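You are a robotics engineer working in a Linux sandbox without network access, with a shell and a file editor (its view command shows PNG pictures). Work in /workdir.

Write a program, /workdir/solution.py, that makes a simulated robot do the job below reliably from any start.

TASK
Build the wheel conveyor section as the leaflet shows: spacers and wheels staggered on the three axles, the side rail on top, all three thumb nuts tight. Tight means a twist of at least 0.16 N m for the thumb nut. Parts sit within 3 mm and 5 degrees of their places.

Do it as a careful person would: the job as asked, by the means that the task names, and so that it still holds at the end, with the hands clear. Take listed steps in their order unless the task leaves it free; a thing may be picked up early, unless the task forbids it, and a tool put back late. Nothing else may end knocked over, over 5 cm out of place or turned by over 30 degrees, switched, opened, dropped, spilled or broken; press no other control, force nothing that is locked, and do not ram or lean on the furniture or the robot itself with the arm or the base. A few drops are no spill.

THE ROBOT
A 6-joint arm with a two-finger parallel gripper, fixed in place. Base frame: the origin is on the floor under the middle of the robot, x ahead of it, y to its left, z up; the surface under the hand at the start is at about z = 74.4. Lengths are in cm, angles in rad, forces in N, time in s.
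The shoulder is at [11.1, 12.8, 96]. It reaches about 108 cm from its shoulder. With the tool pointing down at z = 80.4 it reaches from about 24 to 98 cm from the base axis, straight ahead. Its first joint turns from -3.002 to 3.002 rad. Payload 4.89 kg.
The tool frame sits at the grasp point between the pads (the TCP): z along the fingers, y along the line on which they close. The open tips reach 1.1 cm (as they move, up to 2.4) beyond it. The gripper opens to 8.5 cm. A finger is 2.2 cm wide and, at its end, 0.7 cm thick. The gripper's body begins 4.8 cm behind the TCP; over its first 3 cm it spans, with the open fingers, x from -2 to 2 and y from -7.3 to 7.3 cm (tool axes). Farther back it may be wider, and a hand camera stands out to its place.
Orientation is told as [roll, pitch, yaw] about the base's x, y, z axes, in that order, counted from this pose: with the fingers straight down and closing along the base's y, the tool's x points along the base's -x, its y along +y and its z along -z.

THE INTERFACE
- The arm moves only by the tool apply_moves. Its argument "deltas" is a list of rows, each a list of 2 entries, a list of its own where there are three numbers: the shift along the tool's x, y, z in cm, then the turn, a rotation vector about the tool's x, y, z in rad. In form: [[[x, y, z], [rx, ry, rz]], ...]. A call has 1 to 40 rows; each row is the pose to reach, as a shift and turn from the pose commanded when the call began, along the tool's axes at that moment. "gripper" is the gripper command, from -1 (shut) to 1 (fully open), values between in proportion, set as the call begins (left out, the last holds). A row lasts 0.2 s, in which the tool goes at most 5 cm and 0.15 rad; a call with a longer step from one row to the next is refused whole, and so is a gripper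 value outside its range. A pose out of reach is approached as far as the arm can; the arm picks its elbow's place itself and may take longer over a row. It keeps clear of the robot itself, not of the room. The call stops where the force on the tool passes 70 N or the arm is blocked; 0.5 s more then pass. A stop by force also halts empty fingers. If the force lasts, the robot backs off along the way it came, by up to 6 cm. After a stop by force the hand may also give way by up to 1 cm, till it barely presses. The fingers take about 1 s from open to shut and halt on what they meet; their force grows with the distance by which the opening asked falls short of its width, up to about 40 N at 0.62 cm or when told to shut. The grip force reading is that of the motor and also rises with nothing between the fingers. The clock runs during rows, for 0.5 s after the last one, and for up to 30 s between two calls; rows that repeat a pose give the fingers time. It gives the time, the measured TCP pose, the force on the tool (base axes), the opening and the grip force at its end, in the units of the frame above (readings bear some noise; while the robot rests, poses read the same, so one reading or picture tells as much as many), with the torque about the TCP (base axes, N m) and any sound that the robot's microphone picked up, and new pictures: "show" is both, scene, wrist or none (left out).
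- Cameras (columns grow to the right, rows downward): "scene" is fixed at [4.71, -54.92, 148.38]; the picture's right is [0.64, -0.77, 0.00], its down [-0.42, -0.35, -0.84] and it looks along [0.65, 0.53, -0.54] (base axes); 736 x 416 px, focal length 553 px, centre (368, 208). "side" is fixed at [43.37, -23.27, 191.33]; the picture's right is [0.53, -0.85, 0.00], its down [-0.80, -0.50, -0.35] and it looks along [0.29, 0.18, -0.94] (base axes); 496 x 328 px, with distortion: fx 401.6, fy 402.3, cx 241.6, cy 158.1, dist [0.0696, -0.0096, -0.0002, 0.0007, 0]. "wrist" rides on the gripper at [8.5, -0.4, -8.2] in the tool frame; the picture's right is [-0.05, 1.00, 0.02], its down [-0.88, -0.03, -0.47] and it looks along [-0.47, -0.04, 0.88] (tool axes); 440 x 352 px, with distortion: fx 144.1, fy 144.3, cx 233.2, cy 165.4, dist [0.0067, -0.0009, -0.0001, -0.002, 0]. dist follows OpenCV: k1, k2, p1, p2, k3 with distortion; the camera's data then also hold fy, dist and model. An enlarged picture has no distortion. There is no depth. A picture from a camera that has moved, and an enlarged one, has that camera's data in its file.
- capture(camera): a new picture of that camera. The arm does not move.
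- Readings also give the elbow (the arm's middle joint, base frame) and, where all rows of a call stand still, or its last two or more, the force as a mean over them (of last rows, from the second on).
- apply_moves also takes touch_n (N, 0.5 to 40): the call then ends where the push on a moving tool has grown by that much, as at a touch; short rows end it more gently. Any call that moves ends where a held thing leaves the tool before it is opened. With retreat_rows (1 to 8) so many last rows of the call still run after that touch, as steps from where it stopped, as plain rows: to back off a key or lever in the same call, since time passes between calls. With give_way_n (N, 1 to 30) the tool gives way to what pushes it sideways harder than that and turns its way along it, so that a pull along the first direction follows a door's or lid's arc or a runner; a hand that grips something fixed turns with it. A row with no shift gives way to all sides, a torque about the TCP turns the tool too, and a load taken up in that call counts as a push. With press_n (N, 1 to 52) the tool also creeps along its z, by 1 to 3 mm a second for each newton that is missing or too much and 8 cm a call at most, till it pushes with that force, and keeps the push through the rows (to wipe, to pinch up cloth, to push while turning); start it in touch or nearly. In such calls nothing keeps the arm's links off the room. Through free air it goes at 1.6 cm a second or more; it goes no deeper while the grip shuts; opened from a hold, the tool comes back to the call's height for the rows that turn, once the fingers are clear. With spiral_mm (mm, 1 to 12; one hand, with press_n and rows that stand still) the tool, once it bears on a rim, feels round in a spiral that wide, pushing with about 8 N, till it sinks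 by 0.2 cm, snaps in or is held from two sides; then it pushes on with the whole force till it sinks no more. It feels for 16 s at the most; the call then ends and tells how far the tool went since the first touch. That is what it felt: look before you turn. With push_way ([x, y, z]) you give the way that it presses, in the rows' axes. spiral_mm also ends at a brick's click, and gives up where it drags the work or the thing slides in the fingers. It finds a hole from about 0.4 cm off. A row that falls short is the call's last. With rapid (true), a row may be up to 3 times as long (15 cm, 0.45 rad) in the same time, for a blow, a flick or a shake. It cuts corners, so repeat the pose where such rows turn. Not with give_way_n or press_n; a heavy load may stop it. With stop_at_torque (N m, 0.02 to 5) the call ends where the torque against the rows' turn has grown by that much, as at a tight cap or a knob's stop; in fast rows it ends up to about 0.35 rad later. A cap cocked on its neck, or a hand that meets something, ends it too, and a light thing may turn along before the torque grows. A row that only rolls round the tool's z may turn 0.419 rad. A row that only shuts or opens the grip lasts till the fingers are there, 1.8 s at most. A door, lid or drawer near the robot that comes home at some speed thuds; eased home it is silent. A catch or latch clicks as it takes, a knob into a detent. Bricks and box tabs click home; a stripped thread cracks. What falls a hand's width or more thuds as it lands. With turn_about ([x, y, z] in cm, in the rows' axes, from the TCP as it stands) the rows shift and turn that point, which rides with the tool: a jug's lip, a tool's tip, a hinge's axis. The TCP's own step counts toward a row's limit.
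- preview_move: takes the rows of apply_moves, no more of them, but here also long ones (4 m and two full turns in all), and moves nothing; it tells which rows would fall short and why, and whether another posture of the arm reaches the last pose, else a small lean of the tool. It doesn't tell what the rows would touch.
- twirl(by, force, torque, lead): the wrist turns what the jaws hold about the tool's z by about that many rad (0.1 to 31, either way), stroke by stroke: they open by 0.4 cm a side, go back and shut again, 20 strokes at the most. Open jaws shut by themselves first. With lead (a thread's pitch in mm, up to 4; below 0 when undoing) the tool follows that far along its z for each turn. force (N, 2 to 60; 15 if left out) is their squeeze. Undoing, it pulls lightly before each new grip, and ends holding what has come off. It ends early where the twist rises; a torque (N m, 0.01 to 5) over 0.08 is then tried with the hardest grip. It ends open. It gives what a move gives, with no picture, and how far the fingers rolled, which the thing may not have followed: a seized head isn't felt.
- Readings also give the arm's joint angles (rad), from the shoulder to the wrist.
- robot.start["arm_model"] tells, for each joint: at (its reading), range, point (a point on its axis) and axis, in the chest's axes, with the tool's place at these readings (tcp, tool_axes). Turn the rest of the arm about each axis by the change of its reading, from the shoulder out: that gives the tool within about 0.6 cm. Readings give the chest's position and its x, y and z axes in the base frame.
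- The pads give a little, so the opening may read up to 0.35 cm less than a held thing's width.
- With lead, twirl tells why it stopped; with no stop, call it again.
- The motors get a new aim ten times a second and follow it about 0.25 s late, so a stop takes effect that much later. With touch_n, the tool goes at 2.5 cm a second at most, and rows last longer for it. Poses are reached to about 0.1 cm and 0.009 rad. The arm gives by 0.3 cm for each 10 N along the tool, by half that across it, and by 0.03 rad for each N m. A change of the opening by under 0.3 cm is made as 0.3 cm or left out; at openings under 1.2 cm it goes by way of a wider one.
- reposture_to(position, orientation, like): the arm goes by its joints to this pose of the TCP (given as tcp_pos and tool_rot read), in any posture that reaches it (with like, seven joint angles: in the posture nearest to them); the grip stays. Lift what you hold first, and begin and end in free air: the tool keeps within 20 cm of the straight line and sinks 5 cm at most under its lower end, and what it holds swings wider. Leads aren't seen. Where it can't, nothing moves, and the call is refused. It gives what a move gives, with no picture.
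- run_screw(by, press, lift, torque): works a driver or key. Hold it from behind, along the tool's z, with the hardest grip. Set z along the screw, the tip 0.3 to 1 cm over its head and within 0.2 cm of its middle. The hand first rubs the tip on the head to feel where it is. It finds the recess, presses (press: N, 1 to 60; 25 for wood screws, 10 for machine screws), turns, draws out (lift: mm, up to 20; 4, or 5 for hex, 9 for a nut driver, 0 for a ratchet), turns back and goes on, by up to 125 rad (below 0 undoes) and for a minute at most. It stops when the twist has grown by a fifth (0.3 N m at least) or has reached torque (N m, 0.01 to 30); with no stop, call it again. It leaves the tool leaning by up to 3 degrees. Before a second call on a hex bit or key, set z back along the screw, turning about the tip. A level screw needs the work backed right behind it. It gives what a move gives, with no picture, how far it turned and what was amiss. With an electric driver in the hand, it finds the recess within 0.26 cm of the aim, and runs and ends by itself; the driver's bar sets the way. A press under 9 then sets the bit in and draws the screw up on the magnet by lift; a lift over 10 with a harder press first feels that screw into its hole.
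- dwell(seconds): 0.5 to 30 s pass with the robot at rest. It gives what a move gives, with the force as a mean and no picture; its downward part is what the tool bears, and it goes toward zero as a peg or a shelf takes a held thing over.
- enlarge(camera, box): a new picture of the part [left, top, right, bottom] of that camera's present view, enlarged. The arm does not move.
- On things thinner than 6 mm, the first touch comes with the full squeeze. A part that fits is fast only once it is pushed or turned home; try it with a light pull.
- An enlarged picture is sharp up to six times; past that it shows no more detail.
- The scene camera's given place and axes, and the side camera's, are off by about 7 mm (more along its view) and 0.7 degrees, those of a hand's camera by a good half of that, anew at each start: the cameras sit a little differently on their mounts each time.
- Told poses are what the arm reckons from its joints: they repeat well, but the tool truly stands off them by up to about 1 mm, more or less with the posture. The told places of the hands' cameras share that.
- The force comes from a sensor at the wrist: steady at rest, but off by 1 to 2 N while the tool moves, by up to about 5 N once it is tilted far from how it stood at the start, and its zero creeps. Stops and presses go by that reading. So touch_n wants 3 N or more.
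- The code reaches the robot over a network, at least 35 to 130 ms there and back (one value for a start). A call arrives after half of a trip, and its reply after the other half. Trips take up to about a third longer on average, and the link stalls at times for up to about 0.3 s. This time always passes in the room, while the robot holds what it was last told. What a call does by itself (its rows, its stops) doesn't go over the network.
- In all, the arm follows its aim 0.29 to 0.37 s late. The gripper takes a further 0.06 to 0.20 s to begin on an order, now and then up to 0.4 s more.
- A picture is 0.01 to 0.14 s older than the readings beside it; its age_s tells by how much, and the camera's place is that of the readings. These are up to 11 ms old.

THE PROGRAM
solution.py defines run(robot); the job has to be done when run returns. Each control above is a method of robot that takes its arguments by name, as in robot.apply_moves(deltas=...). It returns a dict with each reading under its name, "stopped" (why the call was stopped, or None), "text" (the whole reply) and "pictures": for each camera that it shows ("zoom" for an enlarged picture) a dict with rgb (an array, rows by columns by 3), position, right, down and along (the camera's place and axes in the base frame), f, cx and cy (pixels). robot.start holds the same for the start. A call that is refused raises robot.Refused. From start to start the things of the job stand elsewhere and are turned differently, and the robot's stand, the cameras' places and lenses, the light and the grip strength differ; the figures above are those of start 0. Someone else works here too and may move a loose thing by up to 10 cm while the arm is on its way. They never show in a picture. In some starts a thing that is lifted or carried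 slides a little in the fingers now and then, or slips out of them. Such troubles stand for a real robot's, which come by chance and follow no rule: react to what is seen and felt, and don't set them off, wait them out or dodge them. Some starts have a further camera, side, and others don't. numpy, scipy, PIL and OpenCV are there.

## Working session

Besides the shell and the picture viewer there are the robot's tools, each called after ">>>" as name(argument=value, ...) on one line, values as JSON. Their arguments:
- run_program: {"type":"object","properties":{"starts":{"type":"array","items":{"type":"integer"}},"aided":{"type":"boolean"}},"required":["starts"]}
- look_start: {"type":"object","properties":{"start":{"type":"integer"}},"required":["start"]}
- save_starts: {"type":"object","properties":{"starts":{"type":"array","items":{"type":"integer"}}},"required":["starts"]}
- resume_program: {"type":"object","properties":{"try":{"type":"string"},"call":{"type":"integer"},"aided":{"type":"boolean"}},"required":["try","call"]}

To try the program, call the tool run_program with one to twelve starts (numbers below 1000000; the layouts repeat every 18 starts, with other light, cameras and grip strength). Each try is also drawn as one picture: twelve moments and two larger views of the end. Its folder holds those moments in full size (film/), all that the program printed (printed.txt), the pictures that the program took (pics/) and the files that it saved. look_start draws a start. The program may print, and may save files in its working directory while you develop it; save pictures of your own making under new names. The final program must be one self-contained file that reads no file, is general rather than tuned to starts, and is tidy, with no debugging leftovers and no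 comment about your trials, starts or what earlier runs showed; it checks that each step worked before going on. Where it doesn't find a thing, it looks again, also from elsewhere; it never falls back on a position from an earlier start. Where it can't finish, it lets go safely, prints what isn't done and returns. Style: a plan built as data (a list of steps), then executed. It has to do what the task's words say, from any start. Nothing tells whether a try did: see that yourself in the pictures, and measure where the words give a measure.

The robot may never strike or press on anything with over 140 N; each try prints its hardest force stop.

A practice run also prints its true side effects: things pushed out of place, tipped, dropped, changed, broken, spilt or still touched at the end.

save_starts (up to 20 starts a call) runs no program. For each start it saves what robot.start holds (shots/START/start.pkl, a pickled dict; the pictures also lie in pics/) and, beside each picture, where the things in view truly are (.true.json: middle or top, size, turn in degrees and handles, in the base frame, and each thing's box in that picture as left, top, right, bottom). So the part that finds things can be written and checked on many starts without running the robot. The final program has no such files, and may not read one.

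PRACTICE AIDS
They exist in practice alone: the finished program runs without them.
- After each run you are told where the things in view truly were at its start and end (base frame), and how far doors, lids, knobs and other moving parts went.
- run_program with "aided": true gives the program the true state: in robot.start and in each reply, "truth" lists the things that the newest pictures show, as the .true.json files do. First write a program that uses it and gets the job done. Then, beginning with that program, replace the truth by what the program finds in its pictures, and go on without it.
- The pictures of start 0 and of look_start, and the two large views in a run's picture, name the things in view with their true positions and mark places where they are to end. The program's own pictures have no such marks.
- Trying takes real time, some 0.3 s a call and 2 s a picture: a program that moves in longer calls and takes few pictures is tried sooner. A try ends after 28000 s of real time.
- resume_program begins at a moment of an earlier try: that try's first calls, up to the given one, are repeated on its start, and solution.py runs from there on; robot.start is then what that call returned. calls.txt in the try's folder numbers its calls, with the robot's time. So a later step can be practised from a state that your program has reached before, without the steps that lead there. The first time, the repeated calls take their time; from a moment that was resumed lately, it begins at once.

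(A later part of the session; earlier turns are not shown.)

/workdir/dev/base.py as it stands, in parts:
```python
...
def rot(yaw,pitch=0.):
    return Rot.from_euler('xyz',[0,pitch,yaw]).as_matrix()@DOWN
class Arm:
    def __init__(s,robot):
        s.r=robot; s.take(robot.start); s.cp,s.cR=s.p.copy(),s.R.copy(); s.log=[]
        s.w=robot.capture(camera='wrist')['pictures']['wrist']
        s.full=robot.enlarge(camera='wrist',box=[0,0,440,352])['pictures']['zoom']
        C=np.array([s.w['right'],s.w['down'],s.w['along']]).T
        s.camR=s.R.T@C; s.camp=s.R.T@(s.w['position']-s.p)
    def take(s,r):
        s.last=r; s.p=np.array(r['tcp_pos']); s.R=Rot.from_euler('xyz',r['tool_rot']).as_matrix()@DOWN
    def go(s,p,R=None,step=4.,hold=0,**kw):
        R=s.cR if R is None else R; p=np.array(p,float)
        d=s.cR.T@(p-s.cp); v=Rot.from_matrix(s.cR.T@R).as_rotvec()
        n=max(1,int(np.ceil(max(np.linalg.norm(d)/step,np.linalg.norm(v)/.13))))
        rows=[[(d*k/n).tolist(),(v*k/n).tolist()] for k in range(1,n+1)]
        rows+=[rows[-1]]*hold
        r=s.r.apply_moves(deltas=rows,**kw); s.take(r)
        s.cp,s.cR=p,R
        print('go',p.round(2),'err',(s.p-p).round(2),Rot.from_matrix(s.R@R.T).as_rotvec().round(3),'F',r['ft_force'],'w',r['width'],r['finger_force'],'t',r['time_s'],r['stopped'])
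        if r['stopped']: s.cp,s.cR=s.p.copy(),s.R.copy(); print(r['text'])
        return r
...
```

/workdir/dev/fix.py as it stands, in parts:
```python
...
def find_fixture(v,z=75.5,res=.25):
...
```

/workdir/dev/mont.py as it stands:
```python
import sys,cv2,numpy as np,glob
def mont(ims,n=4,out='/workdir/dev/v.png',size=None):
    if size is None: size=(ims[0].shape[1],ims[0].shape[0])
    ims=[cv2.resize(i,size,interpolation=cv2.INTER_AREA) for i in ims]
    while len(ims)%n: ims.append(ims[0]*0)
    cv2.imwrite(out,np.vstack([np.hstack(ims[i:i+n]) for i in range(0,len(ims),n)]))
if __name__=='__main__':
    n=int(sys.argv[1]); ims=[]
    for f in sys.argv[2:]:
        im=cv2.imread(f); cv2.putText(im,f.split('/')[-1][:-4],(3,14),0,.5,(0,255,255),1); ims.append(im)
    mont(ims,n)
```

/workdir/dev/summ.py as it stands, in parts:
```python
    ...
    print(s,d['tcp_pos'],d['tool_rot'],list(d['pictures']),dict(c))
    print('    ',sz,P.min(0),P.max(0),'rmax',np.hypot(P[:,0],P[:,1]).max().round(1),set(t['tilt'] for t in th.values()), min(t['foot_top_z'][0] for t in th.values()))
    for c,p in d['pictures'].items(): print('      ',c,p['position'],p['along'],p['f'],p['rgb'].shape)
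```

View /workdir/dev/v.png

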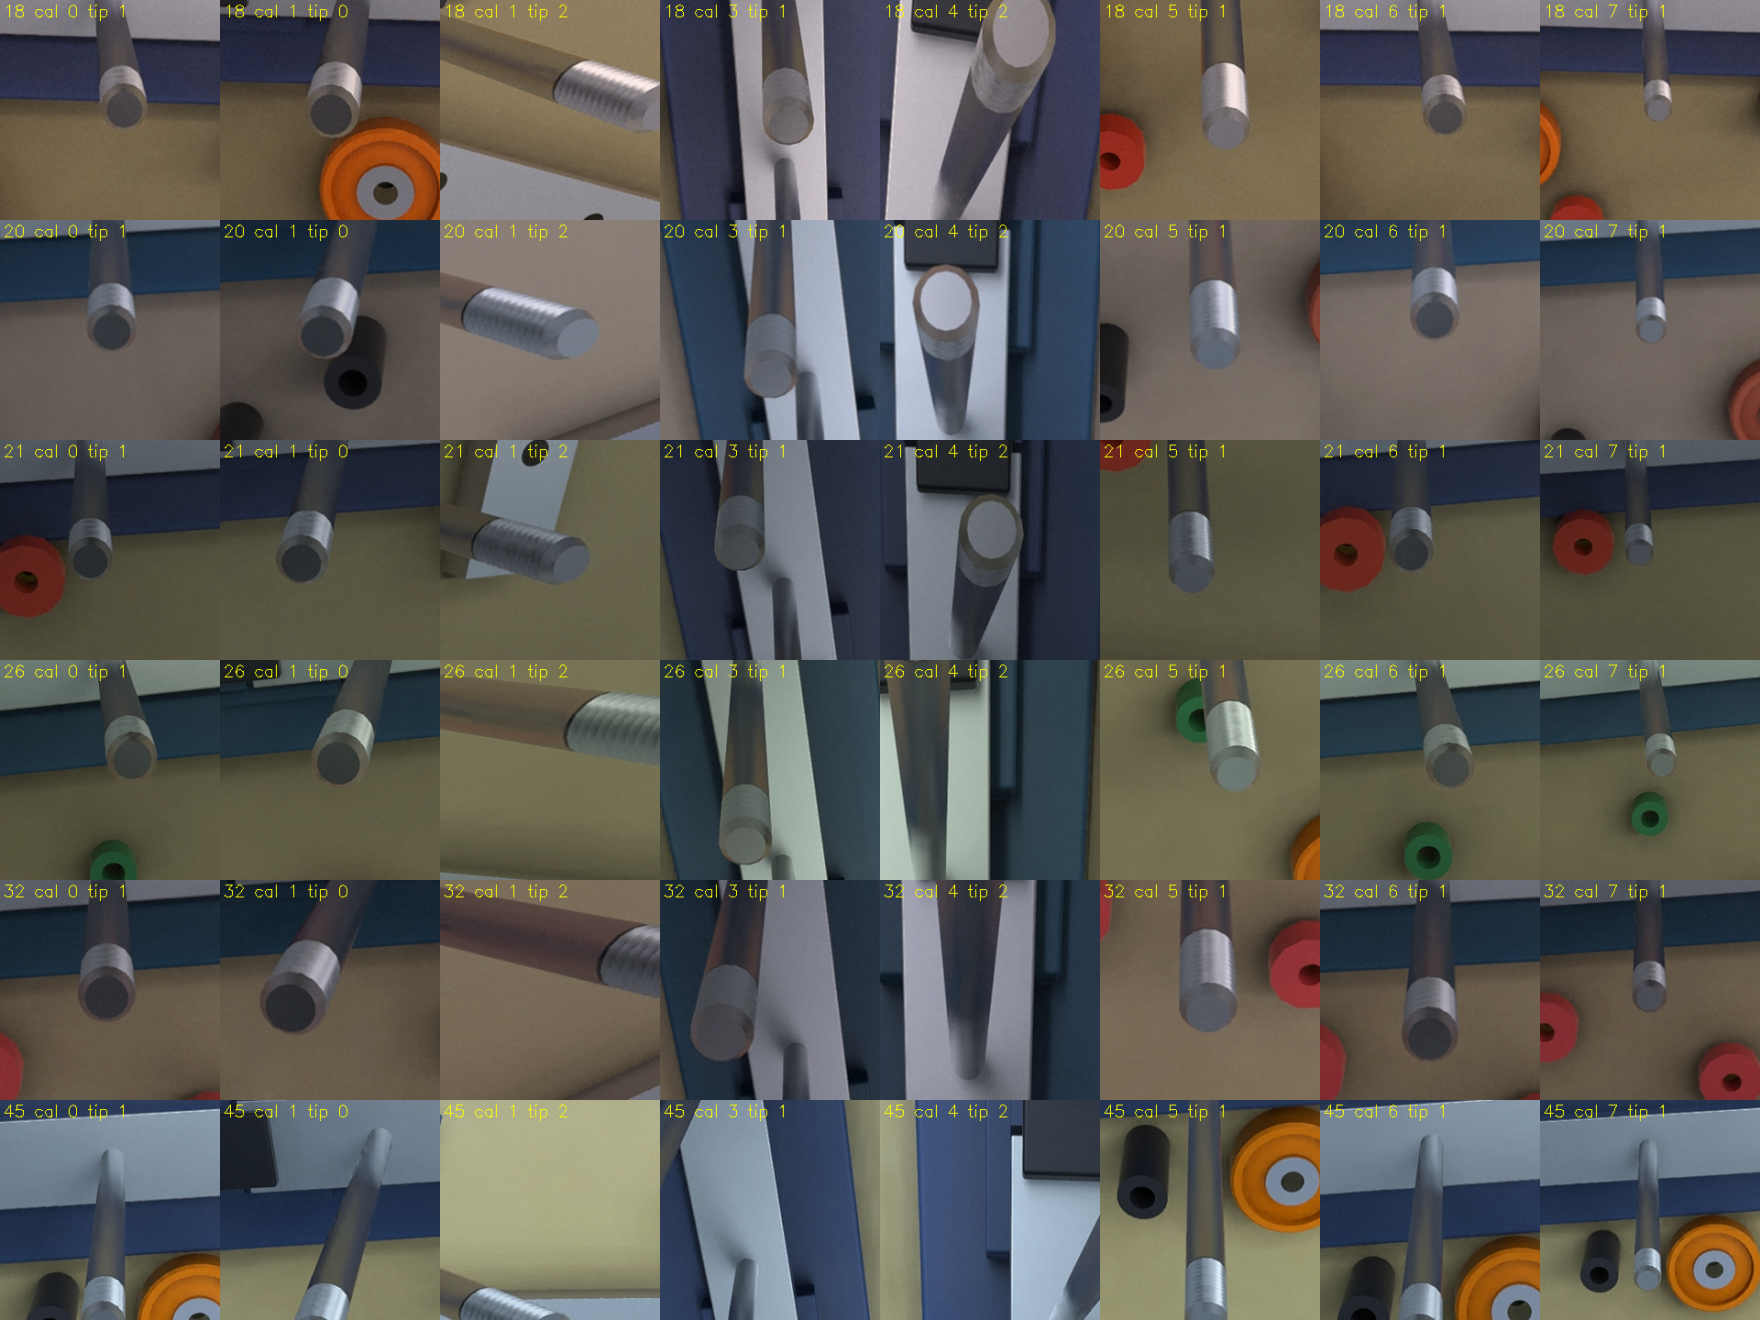

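```bash
cd /workdir && cat > dev/vis0.py <<'E'
import cv2,pickle,numpy as np
from scipy.optimize import least_squares
from scipy.spatial.transform import Rotation as Rot
UP=np.array([0,0,1.])
def unit(v): return v/np.linalg.norm(v,axis=-1,keepdims=True)
class View:
    def __init__(s,pic,corr=None):
        s.rgb=pic['rgb']; s.p0=np.array(pic['position'],float)
        s.R0=Rot.from_matrix(np.array([pic['right'],pic['down'],pic['along']],float).T).as_matrix()
        s.f0=pic['f']; s.c=np.array([pic['cx'],pic['cy']])-.5
        s.correct(np.zeros(7) if corr is None else corr); s._feat=None
    def correct(s,x):
        s.p=s.p0+s.R0@x[:3]; s.R=s.R0@Rot.from_rotvec(x[3:6]).as_matrix(); s.f=s.f0*(1+x[6])
    def project(s,P):
        c=(np.asarray(P)-s.p)@s.R
        return c[...,:2]/np.maximum(c[...,2:],1e-3)*s.f+s.c
    def ray(s,uv):
        n=(np.asarray(uv,float)-s.c)/s.f
        return unit(np.concatenate([n,np.ones_like(n[...,:1])],-1)@s.R.T)
    def level(s,uv,z):
        r=s.ray(uv); return s.p+r*(z-s.p[2])/r[...,2:]
    @property
    def feat(s):
        if s._feat is None: s._feat=cv2.GaussianBlur(s.rgb.astype(np.float32),(0,0),.8)
        return s._feat
    def sample(s,uv):
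        uv=uv.astype(np.float32)
        return cv2.remap(s.feat,uv[...,0],uv[...,1],cv2.INTER_LINEAR,borderMode=cv2.BORDER_REPLICATE)
    def snap(s,P,T,reach):
        uv=s.project(P); t=unit(s.project(P+.01*T)-uv+1e-12); n=t[:,::-1]*[1,-1]
        o=np.arange(-reach-1.5,reach+1.6,.5)
        g=uv[:,None]+o[None,:,None]*n[:,None]
        prof=sum(s.sample(g+k*t[:,None]) for k in (-1.5,0,1.5))/3
        d=np.linalg.norm(prof[:,2:]-prof[:,:-2],axis=2); o=o[2:-2]
        mid=d[:,1:-1]; peak=(mid>=d[:,:-2])&(mid>d[:,2:])
        k=np.argmax(np.sqrt(mid)*peak*np.exp(-.5*(o/reach)**2),1); i=np.arange(len(P))
        a,b,c=d[i,k],d[i,k+1],d[i,k+2]
        off=o[k]+.25*(a-c)/np.minimum(a-2*b+c,-1e-6)*peak[i,k]
        h,w=s.rgb.shape[:2]
        ok=peak[i,k]&(uv>2).all(1)&(uv<[w-3,h-3]).all(1)
        return uv+off[:,None]*n,n,ok*np.clip((b-.8)/3,0,1)
def circle(c,axis,r,eye,half=np.pi,n=48,mid=0.):
    e=eye-c; e=unit(e-axis*(e@axis)); f=np.cross(axis,e)
    a=(mid+half*((np.arange(n)+.5)*2/n-1))[:,None]
    return c+r*(np.cos(a)*e+np.sin(a)*f),-np.sin(a)*e+np.cos(a)*f
def flanks(c,axis,r,h0,h1,eye,n=10):
    e=eye-c; e=e-axis*(e@axis); d=np.linalg.norm(e); e/=d; f=np.cross(axis,e)
    k=min(r/d,1); hs=np.linspace(h0,h1,n)[:,None]
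    P=np.vstack([c+r*(k*e+sg*np.sqrt(1-k*k)*f)+hs*axis for sg in (-1,1)])
    return P,np.tile(axis,(2*n,1))
def join(*parts): return tuple(np.vstack(x) for x in zip(*parts))
def fit(outline,x,views,reaches=(8,4,2,2),sigma=None):
    x=np.array(x,float); x0=x.copy()
    for reach in reaches:
        S=[v.snap(*outline(x,v),reach) for v in views]
        w=np.concatenate([s[2] for s in S])
        def res(x): return np.concatenate([((v.project(outline(x,v)[0])-s[0])*s[1]).sum(1) for v,s in zip(views,S)])
        r=res(x); J=np.stack([(res(x+1e-4*e)-r)/1e-4 for e in np.eye(len(x))],1)
        dx=np.zeros(len(x)); pr=np.ones(len(x))*1e-3 if sigma is None else 1/np.square(sigma)
        for _ in range(8):
            ww=w/(1+((r+J@dx)/(.3*reach))**2)**2
            dx=-np.linalg.solve(J.T@(J*ww[:,None])+np.diag(pr),J.T@(ww*r)+pr*(x-x0))
        x=x+dx; r=r+J@dx
    return x,np.mean(w*(np.abs(r)<1.0))
def draw(v,P,k=1):
    im=cv2.resize(v.rgb[...,::-1],None,fx=k,fy=k,interpolation=cv2.INTER_CUBIC)
    im=np.clip(im*(100/max(im.mean(),1))**.7,0,255).astype(np.uint8)
    for u in v.project(P):
        if np.abs(u).max()<1e4: cv2.circle(im,tuple(np.round(((u+.5)*k-.5)*16).astype(int)),12,(0,255,255),-1,cv2.LINE_AA,4)
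    return im
E
cat > dev/cal0.py <<'E'
import sys; sys.path.insert(0,'/workdir/dev')
from vis0 import *
from mont import mont
np.set_printoptions(precision=3,suppress=True,linewidth=200)
def hub(v,P,s):
    f=np.log(v.feat+6); red=f[...,0]-f[...,1]
    g=np.stack(np.meshgrid(np.arange(-1.5,1.5,.08),np.arange(-1.5,1.5,.08),[0]),-1).reshape(-1,1,3)+P
    a=np.arange(24)*np.pi/12; ring=np.stack([np.cos(a),np.sin(a),0*a],1)
    def m(r):
        c=np.log(v.sample(v.project(g+r*s*ring))+6); return (c[...,0]-c[...,2]).mean(1)
    sc=m(1.25)-m(.88); c=g[np.argmax(sc),0]
    if sc.max()<.3: return None
    o=lambda x,v: circle(np.array([x[0],x[1],P[2]]),UP,x[2],v.p)
    x,q=fit(o,[c[0],c[1],1.06*s],[v],(5,3,2))
    if q<.9: return None
    return v.project([x[0],x[1],P[2]]),x[2]/s
def calib(s0,use=None,fprior=.01,verbose=True):
    L=pickle.load(open(f'/workdir/data/c{s0}.pkl','rb')); m=L[-1]
    s=[x for x in m['truth'] if x['name']=='side rail'][0]['size'][0]/24
    obs=[]
    for e in L:
        t=e['tag'].split()
        if t[0]=='cal' and t[2]=='wheel' and (use is None or int(t[1]) in use):
            v=View(e['pic']); h=hub(v,e['P'],s)
            if h: obs.append((v,int(t[3]),h[0],int(t[1]),h[1]))
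    def res(x):
        r=[]
        for v,j,uv,i,_ in obs:
            v.correct(x); P=x[7+3*j:10+3*j]; r.append(np.cross(v.ray(uv),P-v.p))
        return np.concatenate([np.concatenate(r)/.02,x[:3]/.4,x[3:6]/.008,x[6:7]/fprior,(x[7:]-np.ravel(m['wh']))/3])
    o=least_squares(res,np.r_[np.zeros(7),np.ravel(m['wh'])])
    r=o.fun[:3*len(obs)].reshape(-1,3)*.02
    cov=np.linalg.inv(o.jac.T@o.jac)
    if verbose:
      print(s0,len(obs),'dp tool',m['camR']@o.x[:3],'sd',np.sqrt(np.diag(m['camR']@cov[:3,:3]@m['camR'].T)),'rot mrad',o.x[3:7]*1e3,np.sqrt(np.diag(cov))[3:7]*1e3,'rms',np.sqrt((r**2).sum(1).mean()).round(3))
      print('   ',(o.x[7:]-np.ravel(m['wh'])+np.tile([0,0,.8-.8*s],4)))
    return L,m,s,o.x
if __name__=='__main__':
  for s0 in (18,20,21,26,32,45):
    calib(s0); calib(s0,fprior=1e-5)
E
python3 dev/cal0.py
```

```text
18 24 dp tool [-0.145 -0.188  0.276] sd [0.038 0.029 0.05 ] rot mrad [-5.116 -0.245  1.365 -0.472] [0.831 0.85  0.76  1.878] rms 0.01
    [0.023 0.06  0.072 0.099 0.027 0.02  0.006 0.088 0.022 0.09  0.117 0.084]
18 24 dp tool [-0.139 -0.188  0.266] sd [0.029 0.029 0.03 ] rot mrad [-5.138 -0.279  1.36  -0.   ] [0.827 0.84  0.76  0.01 ] rms 0.011
    [0.023 0.061 0.074 0.101 0.028 0.025 0.008 0.085 0.025 0.091 0.119 0.088]
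20 25 dp tool [ 0.244  0.261 -0.249] sd [0.044 0.028 0.064] rot mrad [-6.209  0.699  0.507 -5.001] [0.84  0.725 0.686 2.167] rms 0.012
    [-0.021  0.053 -0.247  0.077 -0.031 -0.285 -0.091 -0.011 -0.251 -0.111  0.072 -0.279]
20 25 dp tool [ 0.323  0.26  -0.374] sd [0.028 0.028 0.035] rot mrad [-7.066  0.815  0.391 -0.   ] [0.754 0.726 0.684 0.01 ] rms 0.015
    [-0.022  0.054 -0.247  0.04  -0.018 -0.257 -0.069 -0.033 -0.229 -0.097  0.034 -0.262]
21 14 dp tool [-0.014  0.224 -0.435] sd [0.056 0.03  0.077] rot mrad [-6.662 -1.062  0.441 -2.701] [1.5   0.835 1.02  2.621] rms 0.008
    [-0.002 -0.062 -0.01  -0.018 -0.133 -0.019 -0.012 -0.057 -0.075 -0.075  0.012 -0.109]
21 14 dp tool [ 0.016  0.224 -0.497] sd [0.048 0.03  0.048] rot mrad [-6.725 -1.022  0.257 -0.   ] [1.499 0.836 1.004 0.01 ] rms 0.01
    [-0.002 -0.063 -0.006 -0.003 -0.117 -0.006 -0.065  0.017 -0.03  -0.067 -0.037 -0.079]
26 27 dp tool [-0.135  0.699  0.012] sd [0.041 0.028 0.053] rot mrad [ 0.934  3.927 -3.805  2.101] [0.734 0.718 0.562 1.731] rms 0.013
    [-0.094 -0.082  0.044 -0.075 -0.132  0.025 -0.085 -0.101  0.054  0.059 -0.037  0.048]
26 27 dp tool [-0.175  0.692  0.067] sd [0.024 0.027 0.027] rot mrad [ 1.332  3.981 -3.778  0.   ] [0.656 0.715 0.562 0.01 ] rms 0.014
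    [-0.092 -0.084  0.039 -0.075 -0.134  0.019 -0.062 -0.097  0.029  0.04  -0.04   0.027]
32 19 dp tool [-0.706  0.371  1.297] sd [0.043 0.034 0.047] rot mrad [-2.242 -0.04   1.961 -1.128] [1.07  0.932 0.911 1.884] rms 0.015
    [ 0.075 -0.004 -0.03   0.042  0.059 -0.018  0.019  0.027 -0.07  -0.05   0.04  -0.107]
32 19 dp tool [-0.689  0.372  1.277] sd [0.032 0.034 0.032] rot mrad [-2.517 -0.019  1.895 -0.   ] [0.964 0.932 0.905 0.01 ] rms 0.015
    [ 0.076  0.003 -0.023  0.053  0.07   0.002  0.04   0.015 -0.055 -0.027  0.017 -0.088]
45 22 dp tool [-0.204  0.14   0.123] sd [0.045 0.037 0.08 ] rot mrad [-2.972 -2.118 -5.178  2.116] [1.111 1.112 0.809 2.813] rms 0.01
    [-0.135 -0.07  -0.071 -0.103 -0.026  0.027 -0.174  0.046  0.052 -0.123 -0.061 -0.158]
45 22 dp tool [-0.225  0.134  0.178] sd [0.035 0.036 0.035] rot mrad [-2.955 -1.868 -5.17   0.   ] [1.11  1.06  0.809 0.01 ] rms 0.011
    [-0.136 -0.069 -0.074 -0.105 -0.03   0.01  -0.175  0.046  0.049 -0.1   -0.07  -0.176]
```

```bash
cd /workdir && cat > dev/prof.py <<'E'
import sys; sys.path.insert(0,'/workdir/dev')
from cal0 import *
from scipy.ndimage import maximum_filter
def escore(v,P,T,d=1.0,sat=6):
    uv=v.project(P); t=unit(v.project(P+.01*T)-uv+1e-12); n=t[...,::-1]*[1,-1]
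    g=np.linalg.norm(v.sample(uv+d*n)-v.sample(uv-d*n),axis=-1)
    return (g/(g+sat)).mean(-1)
def profile(vc,rs,zs,half=np.pi):
    M=np.zeros((len(zs),len(rs)))
    for v,c in vc:
        P,T=circle(np.zeros(3),UP,1,v.p-c,half)
        for i,z in enumerate(zs):
            M[i]+=escore(v,c+z*UP+rs[:,None,None]*P,T,.6,8)/len(vc)
    return M
def peaks(M,rs,zs,n=8):
    i,j=np.nonzero(M==maximum_filter(M,7)); k=np.argsort(-M[i,j])[:n]
    return ' '.join('(r%.2f z%.2f %.2f)'%(rs[b],zs[a],M[a,b]) for a,b in zip(i[k],j[k]))
if __name__=='__main__':
  for s0 in (18,20,21,26,32):
    L,m,s,x=calib(s0,fprior=1e-5,verbose=False)
    W=x[7:].reshape(4,3); vc=[]
    for e in L:
        t=e['tag'].split()
        if t[0]=='cal' and t[2]=='wheel':
            v=View(e['pic'],x)
            if hub(v,W[int(t[3])],s): vc.append((v,W[int(t[3])]))
    rs=np.arange(.3,2.8,.01); zs=np.arange(-2,.4,.02)
    print(s0,'s',round(s,3),'wheel',peaks(profile(vc,rs,zs),rs/s,zs/s))
    tips=[];vc=[]
    for j in range(3):
        V=[View(e['pic'],x) for e in L if e['tag'].startswith('cal') and e['tag'].endswith('tip %d'%j)]
        c=m['tips'][j]
        for span,st in ((1.5,.1),(.15,.015)):
            a=np.arange(-span,span,st); g=np.stack(np.meshgrid(a,a,a),-1).reshape(-1,1,3)
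            sc=0
            for v in V:
                P,T=join(circle(c,UP,.29*s,v.p,n=16),flanks(c,UP,.4*s,-3,-.2,v.p,8)); sc=sc+escore(v,g+P,T,max(.7,st*25))
            c=c+g[np.argmax(sc),0]
        tips.append(c); vc+=[(v,c) for v in V]
    tips=np.array(tips); print('  tips',tips.ravel(),'pitch/s',np.linalg.norm(np.diff(tips,axis=0),axis=1)/s,'height/s',(tips[:,2].mean()-W[:,2].mean())/s+1.6)
    rs=np.arange(.2,.5,.005); zs=np.arange(-2.2,.4,.02)
    print('  tip',peaks(profile(vc,rs,zs,1.4),rs,zs,4))
    zs=np.arange(-17,-12,.02); print('  foot',peaks(profile(vc,rs,zs,1.4),rs/s,zs/s,2))
    pickle.dump((x,s,tips),open(f'/workdir/data/k{s0}.pkl','wb'))
E
python3 dev/prof.py
```

```text
18 s 0.979 wheel (r0.45 z0.00 0.90) (r1.05 z0.00 0.87) (r2.40 z-0.12 0.77) (r1.99 z0.00 0.75) (r2.29 z0.02 0.64) (r1.89 z-0.29 0.56) (r2.41 z-1.43 0.54) (r2.26 z-0.47 0.47)
  tips [78.982 -1.281 90.505 79.51   6.134 92.18  80.037 13.559 92.165] pitch/s [7.782 7.602] height/s 17.511820707998222
  tip (r0.40 z-1.50 0.61) (r0.29 z0.00 0.57) (r0.37 z0.14 0.50) (r0.41 z-0.14 0.47)
  foot (r0.40 z-14.99 0.35) (r0.41 z-13.17 0.35)
20 s 1.008 wheel (r0.45 z0.00 0.87) (r1.05 z0.00 0.80) (r2.40 z-0.12 0.68) (r1.13 z-0.14 0.68) (r1.99 z0.00 0.67) (r2.29 z0.02 0.54) (r1.88 z-0.28 0.47) (r2.39 z-1.55 0.46)
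  tips [53.538 47.306 92.355 47.572 52.131 92.365 41.606 56.961 92.36 ] pitch/s [7.609 7.612] height/s 18.164365318715394
  tip (r0.41 z-1.56 0.76) (r0.40 z-0.18 0.55) (r0.30 z0.00 0.52) (r0.43 z-1.14 0.41)
  foot (r0.39 z-11.92 0.30) (r0.42 z-12.75 0.27)
21 s 0.946 wheel (r0.44 z0.00 0.92) (r1.05 z0.00 0.89) (r1.99 z0.00 0.72) (r2.40 z-0.13 0.71) (r2.28 z0.02 0.65) (r1.88 z-0.27 0.58) (r2.39 z-1.48 0.47) (r2.03 z-0.61 0.45)
  tips [ 70.122 -23.88   89.175  70.888 -16.763  90.78   71.645  -9.632  90.78 ] pitch/s [7.755 7.582] height/s 17.47854569966607
  tip (r0.28 z0.00 0.56) (r0.38 z-1.46 0.55) (r0.38 z-0.16 0.43) (r0.39 z-0.96 0.33)
  foot (r0.41 z-13.22 0.28) (r0.41 z-12.71 0.28)
26 s 1.083 wheel (r0.44 z0.00 0.89) (r1.05 z0.00 0.85) (r1.12 z-0.15 0.75) (r2.39 z-0.13 0.75) (r1.98 z0.00 0.72) (r2.28 z0.02 0.59) (r1.86 z-0.26 0.52) (r2.43 z-1.40 0.51)
  tips [20.53  60.307 93.67  12.343 59.641 93.66   4.156 58.965 93.66 ] pitch/s [7.583 7.583] height/s 18.00144521002568
  tip (r0.44 z-1.66 0.78) (r0.43 z-0.18 0.57) (r0.32 z0.00 0.52) (r0.46 z-0.82 0.40)
  foot (r0.42 z-14.95 0.33) (r0.42 z-11.10 0.32)
32 s 1.062 wheel (r0.45 z0.00 0.91) (r1.05 z0.00 0.88) (r1.12 z-0.13 0.73) (r2.00 z0.00 0.72) (r2.40 z-0.11 0.71) (r2.29 z0.02 0.63) (r1.89 z-0.28 0.56) (r2.40 z-1.47 0.48)
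  tips [55.007 28.066 91.89  49.561 33.991 93.625 44.08  39.941 93.64 ] pitch/s [7.748 7.614] height/s 17.545782568758607
  tip (r0.44 z-1.62 0.54) (r0.32 z-0.02 0.50) (r0.41 z0.12 0.42) (r0.44 z-0.16 0.40)
  foot (r0.42 z-11.31 0.27) (r0.42 z-11.46 0.27)
```

```bash
cd /workdir && cat > solution.py <<'E'
import sys; sys.path.insert(0,'/workdir/dev')
from base import *
import base
base.print=lambda *a: None
def run(robot):
    out=open('slip.txt','w')
    a=Arm(robot); truth=robot.start['truth']; Z=np.array([0,0,1.])
    z0=truth[0]['foot_top_z'][0]
    allp=np.array([x['centre'] for x in truth])
    from fix import View,find_fixture
    c=[o for p in robot.start['pictures'].values() for o in find_fixture(View(p))]
    F=np.median([o[0] for o in c],0)
    a.go([*F,110],rot(np.arctan2(F[1],F[0])))
    def near(name,P):
        tr=robot.capture(camera='wrist')['truth']
        c=[x for x in tr if x['name']==name]
        return min(c,key=lambda x:np.linalg.norm(np.array(x['centre'])-P)) if c else None
    def rep(tag,name,r):
        x=near(name,a.p)
        extra=[l for l in r['text'].split('\n') if l.split(':')[0] not in ('time_s','tcp_pos','tool_rot','ft_force','moment','width','finger_force','joint angles','elbow','chest position','chest axes')]
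        print('  ',tag,r['time_s'],'h',round(a.p[2]-z0,1),'w',r['width'],x and ((a.R.T@(np.array(x['centre'])-a.p)).round(1),x['tilt']),r['stopped'] or '',extra or '',file=out,flush=True)
        return r['width']>.5 and r['finger_force']>10 and not r['stopped']
    for rnd in range(2):
      for x in truth:
        name=x['name']; P=np.array([*x['centre'][:2],z0])
        if np.linalg.norm(P[:2]-F)<24 or np.hypot(*P[:2])>90 or np.sort(np.linalg.norm(allp-x['centre'],axis=1))[1]<7: continue
        y=np.arctan2(P[1],P[0]); w=x['size'][1]+2
        a.go(P+28*Z,rot(y),gripper=w/4.25-1); a.go(P+12*Z)
        x=near(name,P); P=np.array([*x['centre'][:2],z0])
        if x['tilt'] not in (0,180): print('tilted',x,file=out); a.go(P+28*Z); continue
        if name=='side rail': y=y+((np.radians(x['yaw'])-y+np.pi/2)%np.pi-np.pi/2)
        g=2.6-(.25 if w>6 else 0)
        print(name,file=out)
        a.go(P+9*Z,rot(y)); a.go(P+g*Z,step=2)
        ok=rep('shut',name,a.go(P+g*Z,gripper=-1))
        u=P/np.hypot(*P[:2])*[1,1,0]
        for tag,d in (('up22',22*Z),('side',22*Z-12*u),('back',22*Z),('down',3*Z)):
            ok=ok and rep(tag,name,a.go(P+g*Z+d))
        if ok: a.go(P+g*Z,touch_n=4)
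        a.go(a.cp,gripper=w/4.25-1); a.go(P+28*Z)
E
```

```text
(no output)
```

>>> run_program(starts=[32,45], aided=true)

```text
start 32: the program ran to its end; ended at 558 s after 435 calls; force stops 0; side effects: none; picture: runs/007_start32/film.png
truly, at the start (base frame, cm): short spacer middle [51.5, 7.7, 75.2], turned -104.0 degrees; skate wheel middle [38.9, 21.4, 75.3], turned 116.0 degrees; long spacer middle [46.6, 27.1, 76.4], turned 124.0 degrees; skate wheel middle [53.5, 18.0, 75.3], turned 5.0 degrees; long spacer middle [44.1, 6.6, 76.4], turned 173.0 degrees; long spacer middle [78.2, -2.0, 76.4], turned 50.0 degrees; skate wheel middle [22.9, 59.3, 75.3], turned 143.0 degrees; long spacer middle [75.4, 37.8, 76.4], turned 14.0 degrees; skate wheel middle [20.0, 48.3, 75.3], turned -113.0 degrees; short spacer middle [68.9, 28.4, 75.2], turned 147.0 degrees; short spacer middle [59.0, 5.0, 75.2], turned 112.0 degrees; skate wheel middle [17.6, 65.1, 75.3], turned -6.0 degrees; long spacer middle [82.9, 29.8, 76.4], turned -11.0 degrees; skate wheel middle [49.1, -8.2, 75.3], turned 99.0 degrees; long spacer middle [72.3, 20.4, 76.4], turned -101.0 degrees; side rail middle [37.4, 62.9, 75.1], turned -19.0 degrees
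truly, at the end (base frame, cm): short spacer middle [51.5, 7.9, 75.2], turned -104.0 degrees; skate wheel middle [38.9, 21.4, 75.3], turned 116.0 degrees; long spacer middle [46.6, 27.1, 76.4], turned 124.0 degrees; skate wheel middle [53.5, 18.0, 75.3], turned 5.0 degrees; long spacer middle [44.1, 6.8, 76.4], turned 166.0 degrees; long spacer middle [78.2, -2.0, 76.4], turned 51.0 degrees; skate wheel middle [22.8, 59.3, 75.3], turned 143.0 degrees; long spacer middle [75.4, 37.8, 76.4], turned 13.0 degrees; skate wheel middle [19.9, 48.4, 75.3], turned -118.0 degrees; short spacer middle [68.9, 28.4, 75.2], turned 147.0 degrees; short spacer middle [59.0, 5.0, 75.2], turned 118.0 degrees; skate wheel middle [17.5, 65.1, 75.3], turned -5.0 degrees; long spacer middle [83.0, 29.8, 76.4], turned -4.0 degrees; skate wheel middle [48.9, -8.2, 75.3], turned 95.0 degrees; long spacer middle [72.2, 20.5, 76.4], turned -97.0 degrees; side rail middle [37.3, 62.7, 75.1], turned -19.0 degrees

start 45: the program ran to its end; ended at 292 s after 250 calls; force stops 0; side effects: none; picture: runs/007_start45/film.png
truly, at the start (base frame, cm): short spacer middle [44.4, 44.6, 73.7], turned 35.0 degrees; skate wheel middle [34.5, 70.4, 73.8], turned -161.0 degrees; long spacer middle [75.7, 39.6, 74.9], turned -13.0 degrees; skate wheel middle [45.3, 32.8, 73.8], turned -59.0 degrees; long spacer middle [61.0, 5.5, 74.9], turned -108.0 degrees; long spacer middle [74.2, 3.8, 74.9], turned 155.0 degrees; skate wheel middle [55.2, 10.9, 73.8], turned -138.0 degrees; long spacer middle [61.8, 45.4, 74.9], turned 43.0 degrees; skate wheel middle [58.9, 50.3, 73.8], turned -168.0 degrees; short spacer middle [55.2, 33.6, 73.7], turned -30.0 degrees; short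 spacer middle [59.8, 30.0, 73.7], turned 148.0 degrees; skate wheel middle [84.2, 32.8, 73.8], turned -149.0 degrees; long spacer middle [81.6, 6.9, 74.9], turned -176.0 degrees; skate wheel middle [44.8, 84.0, 73.8], turned 21.0 degrees; long spacer middle [71.9, 21.5, 74.9], turned -65.0 degrees; side rail middle [42.1, 70.7, 73.6], turned -51.0 degrees
truly, at the end (base frame, cm): short spacer middle [44.4, 44.6, 73.7], turned 35.0 degrees; skate wheel middle [34.3, 70.4, 73.8], turned -161.0 degrees; long spacer middle [75.7, 39.6, 74.9], turned -13.0 degrees; skate wheel middle [45.3, 32.8, 73.8], turned -59.0 degrees; long spacer middle [61.0, 5.5, 74.9], turned -107.0 degrees; long spacer middle [74.3, 3.8, 74.9], turned 156.0 degrees; skate wheel middle [55.2, 10.9, 73.8], turned -138.0 degrees; long spacer middle [61.8, 45.4, 74.9], turned 43.0 degrees; skate wheel middle [58.9, 50.3, 73.8], turned -168.0 degrees; short spacer middle [55.2, 33.6, 73.7], turned -30.0 degrees; short spacer middle [59.8, 30.0, 73.7], turned 148.0 degrees; skate wheel middle [84.2, 32.8, 73.8], turned -149.0 degrees; long spacer middle [78.3, 6.7, 74.9], turned 160.0 degrees; skate wheel middle [44.8, 84.0, 73.8], turned 21.0 degrees; long spacer middle [71.9, 21.4, 74.9], turned -43.0 degrees; side rail middle [42.1, 70.8, 73.6], turned -51.0 degrees
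```

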